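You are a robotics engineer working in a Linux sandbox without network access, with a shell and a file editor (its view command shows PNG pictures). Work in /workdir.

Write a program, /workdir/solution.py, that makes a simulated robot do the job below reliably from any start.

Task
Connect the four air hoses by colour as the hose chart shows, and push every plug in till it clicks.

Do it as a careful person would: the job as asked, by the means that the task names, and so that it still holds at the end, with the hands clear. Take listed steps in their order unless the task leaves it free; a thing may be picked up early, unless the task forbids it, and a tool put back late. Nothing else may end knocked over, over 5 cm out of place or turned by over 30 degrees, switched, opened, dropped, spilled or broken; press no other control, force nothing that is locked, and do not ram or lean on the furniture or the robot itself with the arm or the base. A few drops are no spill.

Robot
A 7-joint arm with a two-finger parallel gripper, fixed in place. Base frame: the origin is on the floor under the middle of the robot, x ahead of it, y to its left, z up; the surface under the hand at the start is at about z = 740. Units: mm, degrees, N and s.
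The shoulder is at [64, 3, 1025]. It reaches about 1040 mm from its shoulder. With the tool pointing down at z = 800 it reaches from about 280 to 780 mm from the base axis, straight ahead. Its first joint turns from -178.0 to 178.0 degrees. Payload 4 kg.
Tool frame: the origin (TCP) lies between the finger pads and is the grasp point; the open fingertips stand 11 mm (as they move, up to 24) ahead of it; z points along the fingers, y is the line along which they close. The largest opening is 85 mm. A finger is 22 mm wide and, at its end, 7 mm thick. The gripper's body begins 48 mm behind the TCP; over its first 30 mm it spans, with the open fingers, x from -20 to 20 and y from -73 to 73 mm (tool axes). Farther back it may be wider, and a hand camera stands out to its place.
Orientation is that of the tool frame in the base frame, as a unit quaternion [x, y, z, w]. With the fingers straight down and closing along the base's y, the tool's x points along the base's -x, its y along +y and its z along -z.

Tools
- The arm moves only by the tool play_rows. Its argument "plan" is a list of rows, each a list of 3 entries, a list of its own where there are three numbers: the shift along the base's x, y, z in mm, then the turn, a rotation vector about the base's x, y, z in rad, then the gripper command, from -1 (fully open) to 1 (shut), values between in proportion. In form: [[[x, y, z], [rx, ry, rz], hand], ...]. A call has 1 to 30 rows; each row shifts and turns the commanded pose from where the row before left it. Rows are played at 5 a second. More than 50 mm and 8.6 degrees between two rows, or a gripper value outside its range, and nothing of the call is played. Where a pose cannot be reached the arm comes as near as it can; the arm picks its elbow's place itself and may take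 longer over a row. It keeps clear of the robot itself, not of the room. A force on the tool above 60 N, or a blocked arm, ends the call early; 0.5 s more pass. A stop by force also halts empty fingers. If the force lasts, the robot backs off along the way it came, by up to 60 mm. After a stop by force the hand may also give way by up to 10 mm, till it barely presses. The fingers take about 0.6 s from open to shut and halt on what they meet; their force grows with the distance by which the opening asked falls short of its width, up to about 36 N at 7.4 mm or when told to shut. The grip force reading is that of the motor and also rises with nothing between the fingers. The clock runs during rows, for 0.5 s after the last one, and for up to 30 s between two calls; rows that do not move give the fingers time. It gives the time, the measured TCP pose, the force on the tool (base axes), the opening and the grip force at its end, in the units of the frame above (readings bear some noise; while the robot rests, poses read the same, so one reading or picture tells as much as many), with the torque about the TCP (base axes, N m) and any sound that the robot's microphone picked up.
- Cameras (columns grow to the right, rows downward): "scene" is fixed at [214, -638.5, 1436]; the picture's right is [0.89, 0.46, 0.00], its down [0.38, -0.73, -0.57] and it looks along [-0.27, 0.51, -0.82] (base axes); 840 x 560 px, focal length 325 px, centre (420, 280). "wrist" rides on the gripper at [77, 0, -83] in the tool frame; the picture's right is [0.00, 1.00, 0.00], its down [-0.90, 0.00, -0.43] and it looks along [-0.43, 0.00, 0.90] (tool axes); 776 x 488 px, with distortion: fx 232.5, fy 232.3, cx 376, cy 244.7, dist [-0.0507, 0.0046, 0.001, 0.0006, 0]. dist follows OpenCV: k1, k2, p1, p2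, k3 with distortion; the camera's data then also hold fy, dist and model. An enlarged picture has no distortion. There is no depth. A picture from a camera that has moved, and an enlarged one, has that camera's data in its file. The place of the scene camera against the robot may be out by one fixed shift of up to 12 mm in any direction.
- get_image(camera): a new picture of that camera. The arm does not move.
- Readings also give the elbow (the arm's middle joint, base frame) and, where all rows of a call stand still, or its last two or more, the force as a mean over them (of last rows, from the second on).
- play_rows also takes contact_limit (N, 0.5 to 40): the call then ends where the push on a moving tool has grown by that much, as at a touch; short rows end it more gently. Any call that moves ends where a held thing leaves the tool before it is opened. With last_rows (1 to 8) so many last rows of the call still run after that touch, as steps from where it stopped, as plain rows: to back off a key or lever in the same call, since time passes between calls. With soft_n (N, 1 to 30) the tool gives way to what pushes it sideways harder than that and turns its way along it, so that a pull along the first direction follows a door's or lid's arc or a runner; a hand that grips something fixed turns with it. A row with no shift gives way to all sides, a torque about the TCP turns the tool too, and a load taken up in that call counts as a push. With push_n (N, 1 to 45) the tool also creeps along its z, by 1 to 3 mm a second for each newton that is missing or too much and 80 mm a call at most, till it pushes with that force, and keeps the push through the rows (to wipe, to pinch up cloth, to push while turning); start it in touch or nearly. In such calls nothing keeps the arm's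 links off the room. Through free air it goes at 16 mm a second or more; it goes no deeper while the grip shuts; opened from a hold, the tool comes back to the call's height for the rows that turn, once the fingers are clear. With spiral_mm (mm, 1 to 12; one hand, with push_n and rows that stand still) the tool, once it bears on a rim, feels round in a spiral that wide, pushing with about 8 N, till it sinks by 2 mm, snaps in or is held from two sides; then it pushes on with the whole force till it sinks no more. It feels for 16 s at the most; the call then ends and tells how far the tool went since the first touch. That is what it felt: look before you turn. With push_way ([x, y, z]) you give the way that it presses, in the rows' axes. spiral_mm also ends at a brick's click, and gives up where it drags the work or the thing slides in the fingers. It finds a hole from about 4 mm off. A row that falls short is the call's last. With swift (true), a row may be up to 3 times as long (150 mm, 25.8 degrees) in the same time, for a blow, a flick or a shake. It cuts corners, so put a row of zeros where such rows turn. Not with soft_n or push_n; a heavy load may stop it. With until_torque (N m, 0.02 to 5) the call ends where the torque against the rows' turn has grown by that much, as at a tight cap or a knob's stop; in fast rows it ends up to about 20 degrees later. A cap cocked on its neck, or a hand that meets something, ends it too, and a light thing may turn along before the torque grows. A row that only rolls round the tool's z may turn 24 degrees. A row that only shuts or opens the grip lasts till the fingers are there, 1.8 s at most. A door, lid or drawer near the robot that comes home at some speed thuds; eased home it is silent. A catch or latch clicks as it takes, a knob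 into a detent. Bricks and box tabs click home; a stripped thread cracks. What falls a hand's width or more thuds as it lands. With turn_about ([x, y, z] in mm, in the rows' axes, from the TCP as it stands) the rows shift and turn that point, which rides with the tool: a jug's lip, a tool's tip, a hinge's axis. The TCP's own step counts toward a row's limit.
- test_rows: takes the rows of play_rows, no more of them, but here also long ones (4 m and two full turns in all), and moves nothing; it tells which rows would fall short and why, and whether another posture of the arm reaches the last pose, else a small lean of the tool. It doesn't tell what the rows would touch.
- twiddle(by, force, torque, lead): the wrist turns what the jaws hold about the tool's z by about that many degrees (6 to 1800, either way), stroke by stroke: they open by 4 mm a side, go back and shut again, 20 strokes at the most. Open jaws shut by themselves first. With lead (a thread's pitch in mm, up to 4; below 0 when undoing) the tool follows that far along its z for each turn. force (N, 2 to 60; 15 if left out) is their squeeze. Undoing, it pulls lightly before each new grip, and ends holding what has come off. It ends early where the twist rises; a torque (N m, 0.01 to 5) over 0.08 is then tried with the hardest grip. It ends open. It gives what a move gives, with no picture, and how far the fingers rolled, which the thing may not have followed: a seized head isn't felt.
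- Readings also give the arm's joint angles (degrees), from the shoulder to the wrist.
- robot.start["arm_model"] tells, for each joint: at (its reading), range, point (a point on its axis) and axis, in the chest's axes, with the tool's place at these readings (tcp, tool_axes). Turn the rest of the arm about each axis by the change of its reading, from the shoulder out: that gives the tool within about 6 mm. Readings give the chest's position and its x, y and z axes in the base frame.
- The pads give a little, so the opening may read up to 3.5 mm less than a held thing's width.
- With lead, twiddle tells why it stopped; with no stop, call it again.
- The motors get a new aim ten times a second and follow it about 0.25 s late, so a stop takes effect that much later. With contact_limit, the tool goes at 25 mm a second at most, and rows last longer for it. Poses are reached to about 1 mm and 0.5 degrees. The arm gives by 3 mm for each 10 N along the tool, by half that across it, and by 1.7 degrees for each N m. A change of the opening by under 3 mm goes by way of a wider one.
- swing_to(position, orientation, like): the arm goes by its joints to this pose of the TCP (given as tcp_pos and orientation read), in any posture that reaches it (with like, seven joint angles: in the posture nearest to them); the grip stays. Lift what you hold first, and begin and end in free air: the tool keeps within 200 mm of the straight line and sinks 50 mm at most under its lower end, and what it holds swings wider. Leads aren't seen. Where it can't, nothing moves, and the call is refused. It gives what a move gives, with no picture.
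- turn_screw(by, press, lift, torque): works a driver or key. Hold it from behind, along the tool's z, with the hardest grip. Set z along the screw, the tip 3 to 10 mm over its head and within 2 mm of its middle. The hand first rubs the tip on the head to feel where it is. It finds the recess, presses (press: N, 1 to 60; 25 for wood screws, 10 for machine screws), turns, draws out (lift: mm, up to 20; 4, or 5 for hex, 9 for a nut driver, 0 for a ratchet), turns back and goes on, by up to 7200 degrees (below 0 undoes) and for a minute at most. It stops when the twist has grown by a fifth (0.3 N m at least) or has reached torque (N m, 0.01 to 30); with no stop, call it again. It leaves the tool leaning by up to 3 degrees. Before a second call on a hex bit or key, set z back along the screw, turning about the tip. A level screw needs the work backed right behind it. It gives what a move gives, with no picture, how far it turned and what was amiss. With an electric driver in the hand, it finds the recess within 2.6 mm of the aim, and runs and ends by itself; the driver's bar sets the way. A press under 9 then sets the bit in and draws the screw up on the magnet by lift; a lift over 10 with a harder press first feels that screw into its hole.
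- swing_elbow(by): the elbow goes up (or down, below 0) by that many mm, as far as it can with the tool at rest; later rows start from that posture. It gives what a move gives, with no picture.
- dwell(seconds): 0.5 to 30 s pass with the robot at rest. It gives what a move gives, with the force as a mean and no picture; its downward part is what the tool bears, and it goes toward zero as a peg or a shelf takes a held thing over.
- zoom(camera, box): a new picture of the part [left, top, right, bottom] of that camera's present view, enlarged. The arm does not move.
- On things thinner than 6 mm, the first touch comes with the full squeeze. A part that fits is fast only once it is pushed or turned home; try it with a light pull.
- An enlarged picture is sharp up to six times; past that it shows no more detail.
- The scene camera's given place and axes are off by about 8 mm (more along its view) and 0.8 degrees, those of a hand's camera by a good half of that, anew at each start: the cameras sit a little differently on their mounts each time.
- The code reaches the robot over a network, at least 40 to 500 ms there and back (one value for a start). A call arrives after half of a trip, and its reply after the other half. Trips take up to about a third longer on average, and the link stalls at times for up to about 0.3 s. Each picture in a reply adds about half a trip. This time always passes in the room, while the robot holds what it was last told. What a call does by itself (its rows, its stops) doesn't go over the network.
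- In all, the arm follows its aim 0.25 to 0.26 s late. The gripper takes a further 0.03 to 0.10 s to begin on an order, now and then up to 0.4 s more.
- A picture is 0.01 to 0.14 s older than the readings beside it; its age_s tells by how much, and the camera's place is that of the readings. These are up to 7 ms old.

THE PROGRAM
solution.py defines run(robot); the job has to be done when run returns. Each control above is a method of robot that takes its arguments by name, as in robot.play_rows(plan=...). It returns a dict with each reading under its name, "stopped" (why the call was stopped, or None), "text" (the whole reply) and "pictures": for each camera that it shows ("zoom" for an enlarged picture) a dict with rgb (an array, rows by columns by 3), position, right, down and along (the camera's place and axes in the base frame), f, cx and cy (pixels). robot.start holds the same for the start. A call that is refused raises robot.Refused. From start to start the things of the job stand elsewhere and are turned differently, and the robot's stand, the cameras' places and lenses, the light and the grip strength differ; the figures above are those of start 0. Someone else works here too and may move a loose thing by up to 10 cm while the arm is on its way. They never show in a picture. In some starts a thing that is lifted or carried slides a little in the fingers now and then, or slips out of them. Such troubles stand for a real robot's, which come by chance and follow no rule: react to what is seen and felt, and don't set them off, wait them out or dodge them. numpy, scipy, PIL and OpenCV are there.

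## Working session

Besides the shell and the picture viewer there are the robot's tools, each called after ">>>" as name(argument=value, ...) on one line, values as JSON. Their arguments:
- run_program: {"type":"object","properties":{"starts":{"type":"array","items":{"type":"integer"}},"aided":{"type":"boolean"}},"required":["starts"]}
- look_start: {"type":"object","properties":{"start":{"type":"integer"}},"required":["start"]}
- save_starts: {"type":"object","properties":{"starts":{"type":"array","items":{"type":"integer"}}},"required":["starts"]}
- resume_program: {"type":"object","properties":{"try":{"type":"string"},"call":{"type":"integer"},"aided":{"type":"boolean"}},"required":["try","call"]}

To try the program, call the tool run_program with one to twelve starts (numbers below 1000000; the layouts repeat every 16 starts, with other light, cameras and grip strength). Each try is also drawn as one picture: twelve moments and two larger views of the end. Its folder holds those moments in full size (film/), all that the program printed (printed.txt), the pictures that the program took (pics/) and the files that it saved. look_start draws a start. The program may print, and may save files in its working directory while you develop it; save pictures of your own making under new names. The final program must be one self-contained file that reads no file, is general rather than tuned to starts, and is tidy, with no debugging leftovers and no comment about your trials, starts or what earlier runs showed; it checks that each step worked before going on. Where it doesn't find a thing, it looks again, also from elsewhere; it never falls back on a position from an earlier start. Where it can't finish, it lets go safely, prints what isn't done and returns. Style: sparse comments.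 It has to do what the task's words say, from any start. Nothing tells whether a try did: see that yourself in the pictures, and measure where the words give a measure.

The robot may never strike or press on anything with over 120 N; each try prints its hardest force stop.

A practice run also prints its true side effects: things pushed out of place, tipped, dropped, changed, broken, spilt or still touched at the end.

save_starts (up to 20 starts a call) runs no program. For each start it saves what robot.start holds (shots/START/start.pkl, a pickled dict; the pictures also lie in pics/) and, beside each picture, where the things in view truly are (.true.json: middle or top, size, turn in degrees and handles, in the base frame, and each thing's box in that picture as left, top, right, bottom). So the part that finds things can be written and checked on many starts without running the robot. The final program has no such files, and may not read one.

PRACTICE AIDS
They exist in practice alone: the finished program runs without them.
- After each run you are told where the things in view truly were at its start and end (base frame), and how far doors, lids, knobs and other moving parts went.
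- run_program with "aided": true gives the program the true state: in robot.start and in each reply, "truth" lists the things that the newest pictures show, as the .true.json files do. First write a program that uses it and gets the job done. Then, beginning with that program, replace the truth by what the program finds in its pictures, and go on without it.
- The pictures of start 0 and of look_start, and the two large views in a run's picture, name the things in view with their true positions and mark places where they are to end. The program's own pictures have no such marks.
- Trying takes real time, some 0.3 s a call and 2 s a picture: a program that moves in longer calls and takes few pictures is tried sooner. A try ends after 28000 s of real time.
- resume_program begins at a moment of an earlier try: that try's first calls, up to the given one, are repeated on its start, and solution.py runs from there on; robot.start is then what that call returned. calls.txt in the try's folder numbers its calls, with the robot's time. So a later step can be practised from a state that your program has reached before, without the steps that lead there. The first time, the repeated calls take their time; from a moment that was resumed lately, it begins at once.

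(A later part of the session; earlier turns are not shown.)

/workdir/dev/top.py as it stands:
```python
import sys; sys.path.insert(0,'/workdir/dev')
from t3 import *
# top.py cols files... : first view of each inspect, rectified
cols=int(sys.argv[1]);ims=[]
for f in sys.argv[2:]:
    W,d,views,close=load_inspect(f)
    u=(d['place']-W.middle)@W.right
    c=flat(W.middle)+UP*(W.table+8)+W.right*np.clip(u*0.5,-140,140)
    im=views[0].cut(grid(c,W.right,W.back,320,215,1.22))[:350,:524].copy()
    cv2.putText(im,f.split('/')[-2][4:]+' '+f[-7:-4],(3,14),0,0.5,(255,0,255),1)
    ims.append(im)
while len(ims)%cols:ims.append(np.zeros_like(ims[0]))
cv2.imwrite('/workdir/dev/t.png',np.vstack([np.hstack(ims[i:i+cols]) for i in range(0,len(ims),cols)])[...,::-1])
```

>>> run_program(starts=[18,20,21,22,23,24,25,26,27,28,33,44])

```text
start 18: the program ran to its end; ended at 1492 s after 603 calls; force stops 0; side effects: none; picture: runs/024_start18/film.png
truly, at the start (base frame, mm): blue air hose middle [652.0, -292.0, 743.0]; blue hose plug middle [531.0, -297.0, 747.0], turned 14.0 degrees; blue hose plug middle [542.0, -341.0, 747.0], turned 13.0 degrees; red air hose middle [521.0, -185.0, 743.0]; red hose plug middle [416.0, -244.0, 747.0], turned 66.0 degrees; red hose plug middle [445.0, -279.0, 747.0], turned 34.0 degrees; green air hose middle [81.0, -565.0, 743.0]; green hose plug middle [110.0, -448.0, 747.0], turned 64.0 degrees; green hose plug middle [151.0, -466.0, 747.0], turned 31.0 degrees; black air hose middle [196.0, -708.0, 743.0]; black hose plug middle [247.0, -599.0, 747.0], turned 52.0 degrees; black hose plug middle [284.0, -626.0, 747.0], turned 20.0 degrees
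truly, at the end (base frame, mm): blue air hose middle [388.0, -418.0, 819.0]; blue hose plug middle [469.0, -441.0, 807.0], turned 83.0 degrees; blue hose plug middle [250.0, -434.0, 807.0], turned -88.0 degrees; red air hose middle [353.0, -410.0, 819.0]; red hose plug middle [427.0, -484.0, 807.0], turned 9.0 degrees; red hose plug middle [381.0, -304.0, 807.0], turned 139.0 degrees; green air hose middle [320.0, -449.0, 826.0]; green hose plug middle [385.0, -526.0, 807.0], turned 45.0 degrees; green hose plug middle [207.0, -476.0, 808.0], turned -55.0 degrees; black air hose middle [335.0, -453.0, 847.0]; black hose plug middle [342.0, -568.0, 807.0], turned 10.0 degrees; black hose plug middle [338.0, -346.0, 807.0], turned -46.0 degrees
Setback: the fingers met something beside the plug

start 20: the program ran to its end; ended at 1651 s after 696 calls; force stops 0; side effects: none; picture: runs/024_start20/film.png
truly, at the start (base frame, mm): blue air hose middle [690.0, -382.0, 743.0]; blue hose plug middle [570.0, -388.0, 747.0], turned 14.0 degrees; blue hose plug middle [580.0, -432.0, 747.0], turned 14.0 degrees; red air hose middle [561.0, -297.0, 743.0]; red hose plug middle [441.0, -306.0, 747.0], turned 41.0 degrees; red hose plug middle [453.0, -349.0, 747.0], turned 13.0 degrees; green air hose middle [-41.0, -688.0, 743.0]; green hose plug middle [38.0, -598.0, 747.0], turned 36.0 degrees; green hose plug middle [66.0, -634.0, 747.0], turned 3.0 degrees; black air hose middle [175.0, -708.0, 743.0]; black hose plug middle [177.0, -588.0, 747.0], turned 76.0 degrees; black hose plug middle [221.0, -597.0, 747.0], turned 44.0 degrees
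truly, at the end (base frame, mm): blue air hose middle [339.0, -430.0, 861.0]; blue hose plug middle [434.0, -477.0, 807.0], turned 139.0 degrees; blue hose plug middle [215.0, -470.0, 807.0], turned 21.0 degrees; red air hose middle [311.0, -452.0, 828.0]; red hose plug middle [392.0, -519.0, 807.0], turned 28.0 degrees; red hose plug middle [346.0, -339.0, 807.0], turned 129.0 degrees; green air hose middle [279.0, -478.0, 828.0]; green hose plug middle [349.0, -562.0, 807.0], turned 49.0 degrees; green hose plug middle [172.0, -512.0, 807.0], turned -15.0 degrees; black air hose middle [363.0, -491.0, 848.0]; black hose plug middle [306.0, -604.0, 807.0], turned -20.0 degrees; black hose plug middle [303.0, -381.0, 807.0], turned -69.0 degrees; hose chart middle [467.0, -749.0, 873.0], turned -148.0 degrees
Pressing the plug in port 4 again.

start 21: the program ran to its end; ended at 142 s after 95 calls; force stops 0; side effects: none; picture: runs/024_start21/film.png
truly, at the start (base frame, mm): blue air hose middle [537.0, 265.0, 743.0]; blue hose plug middle [545.0, 144.0, 747.0], turned 91.0 degrees; blue hose plug middle [588.0, 156.0, 747.0], turned 114.0 degrees; red air hose middle [457.0, 209.0, 743.0]; red hose plug middle [391.0, 109.0, 747.0], turned 94.0 degrees; red hose plug middle [432.0, 91.0, 747.0], turned 62.0 degrees; green air hose middle [508.0, -375.0, 743.0]; green hose plug middle [424.0, -302.0, 747.0], turned 70.0 degrees; green hose plug middle [453.0, -260.0, 747.0], turned 105.0 degrees; black air hose middle [482.0, -481.0, 743.0]; black hose plug middle [440.0, -367.0, 747.0], turned 54.0 degrees; black hose plug middle [498.0, -359.0, 747.0], turned -82.0 degrees
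truly, at the end (base frame, mm): blue air hose middle [537.0, 265.0, 743.0]; blue hose plug middle [545.0, 144.0, 747.0], turned 91.0 degrees; blue hose plug middle [588.0, 156.0, 747.0], turned 114.0 degrees; red air hose middle [457.0, 209.0, 743.0]; red hose plug middle [391.0, 109.0, 747.0], turned 94.0 degrees; red hose plug middle [432.0, 91.0, 747.0], turned 62.0 degrees; green air hose middle [508.0, -375.0, 743.0]; green hose plug middle [424.0, -302.0, 747.0], turned 70.0 degrees; green hose plug middle [453.0, -260.0, 747.0], turned 105.0 degrees; black air hose middle [482.0, -481.0, 743.0]; black hose plug middle [440.0, -367.0, 747.0], turned 54.0 degrees; black hose plug middle [498.0, -359.0, 747.0], turned -82.0 degrees
Stopped: the valve block, the gripper and the cylinder were not found
Not done: no hose is connected.

start 22: the program ran to its end; ended at 1382 s after 577 calls; force stops 0; side effects: none; picture: runs/024_start22/film.png
truly, at the start (base frame, mm): blue air hose middle [673.0, -286.0, 743.0]; blue hose plug middle [559.0, -326.0, 747.0], turned 31.0 degrees; blue hose plug middle [582.0, -365.0, 747.0], turned 30.0 degrees; red air hose middle [504.0, -93.0, 743.0]; red hose plug middle [428.0, -187.0, 747.0], turned 88.0 degrees; red hose plug middle [468.0, -208.0, 747.0], turned 60.0 degrees; green air hose middle [11.0, -604.0, 743.0]; green hose plug middle [116.0, -545.0, 747.0], turned 17.0 degrees; green hose plug middle [130.0, -588.0, 747.0], turned -16.0 degrees; black air hose middle [195.0, -732.0, 743.0]; black hose plug middle [237.0, -619.0, 747.0], turned 57.0 degrees; black hose plug middle [275.0, -642.0, 747.0], turned 24.0 degrees; hose chart middle [551.0, -671.0, 873.0], turned -124.0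 degrees
truly, at the end (base frame, mm): blue air hose middle [423.0, -399.0, 848.0]; blue hose plug middle [505.0, -406.0, 807.0], turned 46.0 degrees; blue hose plug middle [285.0, -400.0, 807.0], turned -109.0 degrees; red air hose middle [481.0, -357.0, 809.0]; red hose plug middle [416.0, -268.0, 807.0], turned -8.0 degrees; red hose plug middle [462.0, -448.0, 807.0], turned -161.0 degrees; green air hose middle [340.0, -507.0, 810.0]; green hose plug middle [243.0, -441.0, 807.0], turned 67.0 degrees; green hose plug middle [420.0, -491.0, 807.0], turned -43.0 degrees; black air hose middle [431.0, -413.0, 845.0]; black hose plug middle [377.0, -533.0, 807.0], turned 51.0 degrees; black hose plug middle [374.0, -311.0, 807.0], turned -47.0 degrees
Setback: a hose lies right beside the blue plug

start 23: the program ran to its end; ended at 1501 s after 603 calls; force stops 0; side effects: none; picture: runs/024_start23/film.png
truly, at the start (base frame, mm): blue air hose middle [718.0, -207.0, 743.0]; blue hose plug middle [600.0, -230.0, 747.0], turned 23.0 degrees; blue hose plug middle [616.0, -272.0, 747.0], turned 22.0 degrees; red air hose middle [508.0, -71.0, 743.0]; red hose plug middle [389.0, -86.0, 747.0], turned 44.0 degrees; red hose plug middle [403.0, -129.0, 747.0], turned 16.0 degrees; green air hose middle [17.0, -561.0, 743.0]; green hose plug middle [92.0, -467.0, 747.0], turned 39.0 degrees; green hose plug middle [121.0, -502.0, 747.0], turned 6.0 degrees; black air hose middle [209.0, -671.0, 743.0]; black hose plug middle [235.0, -554.0, 747.0], turned 65.0 degrees; black hose plug middle [276.0, -572.0, 747.0], turned 32.0 degrees; hose chart middle [563.0, -586.0, 873.0], turned -131.0 degrees
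truly, at the end (base frame, mm): blue air hose middle [393.0, -380.0, 851.0]; blue hose plug middle [505.0, -335.0, 807.0], turned 69.0 degrees; blue hose plug middle [286.0, -328.0, 807.0], turned -171.0 degrees; red air hose middle [466.0, -277.0, 801.0]; red hose plug middle [417.0, -197.0, 807.0], turned -29.0 degrees; red hose plug middle [462.0, -378.0, 807.0], turned -159.0 degrees; green air hose middle [354.0, -342.0, 826.0]; green hose plug middle [420.0, -420.0, 807.0], turned 51.0 degrees; green hose plug middle [243.0, -371.0, 807.0], turned -60.0 degrees; black air hose middle [370.0, -370.0, 839.0]; black hose plug middle [378.0, -463.0, 807.0], turned -9.0 degrees; black hose plug middle [374.0, -240.0, 807.0], turned -102.0 degrees
Pressing the plug in port 4 again.

start 24: the program ran to its end; ended at 1326 s after 509 calls; force stops 0; side effects: none; picture: runs/024_start24/film.png
truly, at the start (base frame, mm): blue air hose middle [606.0, -189.0, 743.0]; blue hose plug middle [554.0, -298.0, 747.0], turned -151.0 degrees; blue hose plug middle [598.0, -309.0, 747.0], turned 88.0 degrees; red air hose middle [667.0, -109.0, 744.0]; red hose plug middle [545.0, -114.0, 747.0], turned 93.0 degrees; red hose plug middle [560.0, -160.0, 747.0], turned -168.0 degrees; green air hose middle [93.0, -560.0, 743.0]; green hose plug middle [186.0, -483.0, 747.0], turned 27.0 degrees; green hose plug middle [208.0, -523.0, 747.0], turned -6.0 degrees; black air hose middle [175.0, -658.0, 743.0]; black hose plug middle [275.0, -591.0, 747.0], turned 21.0 degrees; black hose plug middle [293.0, -632.0, 747.0], turned -12.0 degrees
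truly, at the end (base frame, mm): blue air hose middle [444.0, -430.0, 822.0]; blue hose plug middle [356.0, -399.0, 807.0], turned -80.0 degrees; blue hose plug middle [576.0, -406.0, 807.0], turned 59.0 degrees; red air hose middle [472.0, -382.0, 808.0]; red hose plug middle [533.0, -448.0, 807.0], turned 48.0 degrees; red hose plug middle [487.0, -268.0, 807.0], turned 149.0 degrees; green air hose middle [426.0, -414.0, 822.0]; green hose plug middle [491.0, -491.0, 807.0], turned 41.0 degrees; green hose plug middle [313.0, -441.0, 807.0], turned -38.0 degrees; black air hose middle [504.0, -417.0, 855.0]; black hose plug middle [448.0, -533.0, 807.0], turned 47.0 degrees; black hose plug middle [445.0, -311.0, 807.0], turned -59.0 degrees
Setback: the fingers met something beside the plug
Pressing the plug in port 4 again.

start 25: the program ran to its end; ended at 1532 s after 561 calls; force stops 0; side effects: none; picture: runs/024_start25/film.png
truly, at the start (base frame, mm): blue air hose middle [679.0, -107.0, 743.0]; blue hose plug middle [597.0, -195.0, 747.0], turned 59.0 degrees; blue hose plug middle [635.0, -219.0, 747.0], turned 58.0 degrees; red air hose middle [573.0, -147.0, 743.0]; red hose plug middle [522.0, -252.0, 747.0], turned 80.0 degrees; red hose plug middle [563.0, -270.0, 747.0], turned 96.0 degrees; green air hose middle [31.0, -493.0, 743.0]; green hose plug middle [141.0, -443.0, 747.0], turned -24.0 degrees; green hose plug middle [151.0, -487.0, 747.0], turned -30.0 degrees; black air hose middle [159.0, -669.0, 743.0]; black hose plug middle [246.0, -586.0, 747.0], turned 31.0 degrees; black hose plug middle [270.0, -624.0, 747.0], turned -2.0 degrees
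truly, at the end (base frame, mm): blue air hose middle [416.0, -428.0, 849.0]; blue hose plug middle [540.0, -371.0, 807.0], turned 68.0 degrees; blue hose plug middle [321.0, -364.0, 807.0], turned 68.0 degrees; red air hose middle [522.0, -309.0, 813.0]; red hose plug middle [452.0, -233.0, 807.0], turned 40.0 degrees; red hose plug middle [498.0, -413.0, 807.0], turned -164.0 degrees; green air hose middle [371.0, -485.0, 816.0]; green hose plug middle [278.0, -406.0, 807.0], turned 48.0 degrees; green hose plug middle [455.0, -456.0, 807.0], turned -42.0 degrees; black air hose middle [389.0, -405.0, 837.0]; black hose plug middle [410.0, -275.0, 807.0], turned 61.0 degrees; black hose plug middle [413.0, -498.0, 807.0], turned -9.0 degrees

start 26: the program ran to its end; ended at 3608 s after 1498 calls; force stops 0; side effects: none; picture: runs/024_start26/film.png
truly, at the start (base frame, mm): blue air hose middle [804.0, -292.0, 743.0]; blue hose plug middle [687.0, -323.0, 747.0], turned 27.0 degrees; blue hose plug middle [707.0, -363.0, 747.0], turned 26.0 degrees; red air hose middle [680.0, -121.0, 743.0]; red hose plug middle [592.0, -203.0, 747.0], turned 79.0 degrees; red hose plug middle [628.0, -229.0, 747.0], turned 51.0 degrees; green air hose middle [191.0, -509.0, 743.0]; green hose plug middle [268.0, -416.0, 747.0], turned 38.0 degrees; green hose plug middle [296.0, -451.0, 747.0], turned 5.0 degrees; black air hose middle [324.0, -717.0, 743.0]; black hose plug middle [365.0, -604.0, 747.0], turned 57.0 degrees; black hose plug middle [404.0, -627.0, 747.0], turned 24.0 degrees
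truly, at the end (base frame, mm): blue air hose middle [526.0, -411.0, 834.0]; blue hose plug middle [392.0, -435.0, 807.0], turned 35.0 degrees; blue hose plug middle [611.0, -442.0, 807.0], turned 68.0 degrees; red air hose middle [597.0, -391.0, 834.0]; red hose plug middle [522.0, -303.0, 807.0], turned 29.0 degrees; red hose plug middle [568.0, -484.0, 807.0], turned 170.0 degrees; green air hose middle [424.0, -479.0, 801.0]; green hose plug middle [349.0, -476.0, 807.0], turned -133.0 degrees; green hose plug middle [526.0, -527.0, 807.0], turned -32.0 degrees; black air hose middle [449.0, -473.0, 839.0]; black hose plug middle [481.0, -346.0, 807.0], turned -73.0 degrees; black hose plug middle [483.0, -569.0, 807.0], turned 161.0 degrees
Setback: the green end was held up on its way
Setback: the blue end was held up on its way
Setback: the black plug cannot be reached
Setback: the black plug cannot be reached
Setback: the black end was held up on its way
Setback: the black plug cannot be reached
Setback: the black plug cannot be reached
Setback: the black plug cannot be reached
Setback: the black plug cannot be reached
Setback: the black end was held up on its way
Setback: the black plug cannot be reached
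Setback: the black plug cannot be reached
Setback: the fingers did not close on the black end alone
Setback: the black plug cannot be reached
Pressing the plug in port 4 again.
Pressing the plug in port 3 again.
Setback: the black plug cannot be reached
Setback: the black end was held up on its way
Setback: the black plug cannot be reached
Setback: the black end was held up on its way
Setback: the black end was held up on its way
Setback: the black end was held up on its way
Setback: the black end was held up on its way
Setback: the black end was held up on its way
Pressing the plug in port 3 again.

start 27: the program ran to its end; ended at 1307 s after 504 calls; force stops 0; side effects: none; picture: runs/024_start27/film.png
truly, at the start (base frame, mm): blue air hose middle [708.0, -149.0, 743.0]; blue hose plug middle [620.0, -231.0, 747.0], turned 55.0 degrees; blue hose plug middle [656.0, -258.0, 747.0], turned 54.0 degrees; red air hose middle [657.0, -57.0, 743.0]; red hose plug middle [577.0, -147.0, 747.0], turned 85.0 degrees; red hose plug middle [616.0, -170.0, 747.0], turned 57.0 degrees; green air hose middle [150.0, -504.0, 743.0]; green hose plug middle [256.0, -447.0, 747.0], turned 15.0 degrees; green hose plug middle [270.0, -490.0, 747.0], turned -17.0 degrees; black air hose middle [200.0, -629.0, 743.0]; black hose plug middle [307.0, -575.0, 747.0], turned 14.0 degrees; black hose plug middle [320.0, -618.0, 747.0], turned -19.0 degrees; hose chart middle [596.0, -679.0, 873.0], turned -145.0 degrees
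truly, at the end (base frame, mm): blue air hose middle [501.0, -422.0, 850.0]; blue hose plug middle [611.0, -371.0, 807.0], turned 71.0 degrees; blue hose plug middle [392.0, -364.0, 807.0], turned 89.0 degrees; red air hose middle [601.0, -320.0, 823.0]; red hose plug middle [523.0, -233.0, 807.0], turned 31.0 degrees; red hose plug middle [569.0, -413.0, 807.0], turned -178.0 degrees; green air hose middle [441.0, -485.0, 819.0]; green hose plug middle [349.0, -406.0, 807.0], turned 59.0 degrees; green hose plug middle [526.0, -456.0, 807.0], turned -53.0 degrees; black air hose middle [492.0, -375.0, 824.0]; black hose plug middle [484.0, -498.0, 807.0], turned 3.0 degrees; black hose plug middle [480.0, -275.0, 807.0], turned 40.0 degrees; hose chart middle [596.0, -679.0, 873.0], turned -145.0 degrees

start 28: the program ran to its end; ended at 1812 s after 721 calls; force stops 0; side effects: none; picture: runs/024_start28/film.png
truly, at the start (base frame, mm): blue air hose middle [872.0, -208.0, 743.0]; blue hose plug middle [772.0, -275.0, 747.0], turned 46.0 degrees; blue hose plug middle [804.0, -307.0, 747.0], turned 45.0 degrees; red air hose middle [749.0, -59.0, 743.0]; red hose plug middle [669.0, -150.0, 747.0], turned 85.0 degrees; red hose plug middle [708.0, -173.0, 747.0], turned 57.0 degrees; green air hose middle [209.0, -552.0, 743.0]; green hose plug middle [239.0, -435.0, 747.0], turned 63.0 degrees; green hose plug middle [280.0, -454.0, 747.0], turned 30.0 degrees; black air hose middle [288.0, -724.0, 743.0]; black hose plug middle [360.0, -628.0, 747.0], turned 40.0 degrees; black hose plug middle [390.0, -661.0, 747.0], turned 8.0 degrees
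truly, at the end (base frame, mm): blue air hose middle [561.0, -398.0, 828.0]; blue hose plug middle [646.0, -406.0, 807.0], turned 107.0 degrees; blue hose plug middle [427.0, -399.0, 807.0], turned 160.0 degrees; red air hose middle [527.0, -383.0, 824.0]; red hose plug middle [604.0, -449.0, 807.0], turned 68.0 degrees; red hose plug middle [558.0, -268.0, 807.0], turned 129.0 degrees; green air hose middle [475.0, -488.0, 811.0]; green hose plug middle [385.0, -441.0, 807.0], turned 101.0 degrees; green hose plug middle [561.0, -491.0, 807.0], turned 19.0 degrees; black air hose middle [500.0, -448.0, 823.0]; black hose plug middle [519.0, -533.0, 807.0], turned 7.0 degrees; black hose plug middle [515.0, -311.0, 807.0], turned -159.0 degrees; hose chart middle [689.0, -636.0, 873.0], turned -137.0 degrees
Setback: the black plug cannot be reached
Setback: the black plug cannot be reached
Setback: the black plug cannot be reached
Setback: the black plug cannot be reached
Setback: the black plug cannot be reached
Setback: the black plug cannot be reached
Setback: the black plug cannot be reached
Setback: the black plug cannot be reached
Setback: the black plug cannot be reached
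Setback: the black plug cannot be reached
Setback: the black plug cannot be reached

start 33: the program ran to its end; ended at 1292 s after 509 calls; force stops 0; side effects: none; picture: runs/024_start33/film.png
truly, at the start (base frame, mm): blue air hose middle [546.0, -340.0, 743.0]; blue hose plug middle [431.0, -376.0, 747.0], turned 28.0 degrees; blue hose plug middle [452.0, -416.0, 747.0], turned 28.0 degrees; red air hose middle [513.0, -196.0, 743.0]; red hose plug middle [464.0, -305.0, 747.0], turned 112.0 degrees; red hose plug middle [497.0, -315.0, 747.0], turned 58.0 degrees; green air hose middle [248.0, -724.0, 743.0]; green hose plug middle [247.0, -604.0, 747.0], turned -1.0 degrees; green hose plug middle [292.0, -612.0, 747.0], turned -100.0 degrees; black air hose middle [75.0, -696.0, 743.0]; black hose plug middle [184.0, -644.0, 747.0], turned -50.0 degrees; black hose plug middle [195.0, -688.0, 747.0], turned 80.0 degrees
truly, at the end (base frame, mm): blue air hose middle [361.0, -541.0, 876.0]; blue hose plug middle [250.0, -505.0, 807.0], turned 26.0 degrees; blue hose plug middle [469.0, -512.0, 807.0], turned 121.0 degrees; red air hose middle [350.0, -487.0, 827.0]; red hose plug middle [427.0, -555.0, 807.0], turned 38.0 degrees; red hose plug middle [381.0, -374.0, 807.0], turned 152.0 degrees; green air hose middle [313.0, -534.0, 847.0]; green hose plug middle [385.0, -597.0, 807.0], turned -14.0 degrees; green hose plug middle [208.0, -547.0, 807.0], turned -115.0 degrees; black air hose middle [378.0, -519.0, 886.0]; black hose plug middle [342.0, -639.0, 807.0], turned 13.0 degrees; black hose plug middle [339.0, -417.0, 807.0], turned -44.0 degrees
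Setback: the blue end slipped in the fingers

start 44: the program did not end by itself; ended at 20191 s after 7774 calls; force stops 0; side effects: air hose black a on the floor; air hose black b on the floor; picture: runs/024_start44/film.png
truly, at the start (base frame, mm): blue air hose middle [872.0, -208.0, 743.0]; blue hose plug middle [772.0, -275.0, 747.0], turned 46.0 degrees; blue hose plug middle [804.0, -307.0, 747.0], turned 45.0 degrees; red air hose middle [749.0, -59.0, 743.0]; red hose plug middle [669.0, -150.0, 747.0], turned 85.0 degrees; red hose plug middle [708.0, -173.0, 747.0], turned 57.0 degrees; green air hose middle [209.0, -552.0, 743.0]; green hose plug middle [239.0, -435.0, 747.0], turned 63.0 degrees; green hose plug middle [280.0, -454.0, 747.0], turned 30.0 degrees; black air hose middle [288.0, -724.0, 743.0]; black hose plug middle [360.0, -628.0, 747.0], turned 40.0 degrees; black hose plug middle [390.0, -661.0, 747.0], turned 8.0 degrees
truly, at the end (base frame, mm): blue air hose middle [535.0, -433.0, 840.0]; blue hose plug middle [646.0, -406.0, 807.0], turned -47.0 degrees; blue hose plug middle [427.0, -400.0, 807.0], turned -142.0 degrees; red air hose middle [533.0, -383.0, 812.0]; red hose plug middle [604.0, -449.0, 807.0], turned 69.0 degrees; red hose plug middle [558.0, -268.0, 807.0], turned 148.0 degrees; green air hose middle [483.0, -513.0, 813.0]; green hose plug middle [385.0, -441.0, 807.0], turned 61.0 degrees; green hose plug middle [561.0, -491.0, 807.0], turned 12.0 degrees; hose chart middle [689.0, -636.0, 873.0], turned -137.0 degrees
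Setback: the blue plug did not click into port 1
Setback: a hose lies right beside the black plug
Setback: no loose black plug was found
Setback: no loose black plug was found
Setback: no loose black plug was found
Setback: no loose black plug was found
Setback: the blue plug cannot be reached
Setback: the blue end was held up on its way
Setback: the blue plug cannot be reached
Setback: the blue plug cannot be reached
Setback: the blue plug cannot be reached
Setback: the blue plug cannot be reached
Setback: the blue plug cannot be reached
Setback: the blue plug cannot be reached
Setback: the blue plug cannot be reached
Setback: the blue plug cannot be reached
Setback: the blue plug cannot be reached
Setback: no loose black plug was found
Setback: no loose black plug was found
Setback: no loose black plug was found
Setback: no loose black plug was found
Setback: no loose black plug was found
Setback: no loose black plug was found
Setback: no loose black plug was found
Setback: no loose black plug was found
Setback: no loose black plug was found
Setback: no loose black plug was found
Setback: no loose black plug was found
Setback: no loose black plug was found
Pressing the plug in port 1 again.
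Setback: no loose black plug was found
Setback: no loose black plug was found
Setback: no loose black plug was found
Setback: no loose black plug was found
Setback: no loose black plug was found
Setback: no loose black plug was found
Setback: no loose black plug was found
Setback: the blue end was held up on its way
Setback: the blue end was held up on its way
Setback: the blue end was held up on its way
Setback: the blue end was held up on its way
Setback: no loose black plug was found
Setback: no loose black plug was found
Setback: no loose black plug was found
Setback: no loose black plug was found
Setback: no loose black plug was found
Setback: no loose black plug was found
Setback: no loose black plug was found
Setback: no loose black plug was found
Setback: no loose black plug was found
Setback: no loose black plug was found
Setback: no loose black plug was found
Setback: no loose black plug was found
Setback: no loose black plug was found
Setback: no loose black plug was found
Setback: no loose black plug was found
Setback: no loose black plug was found
Setback: no loose black plug was found
Setback: no loose black plug was found
```

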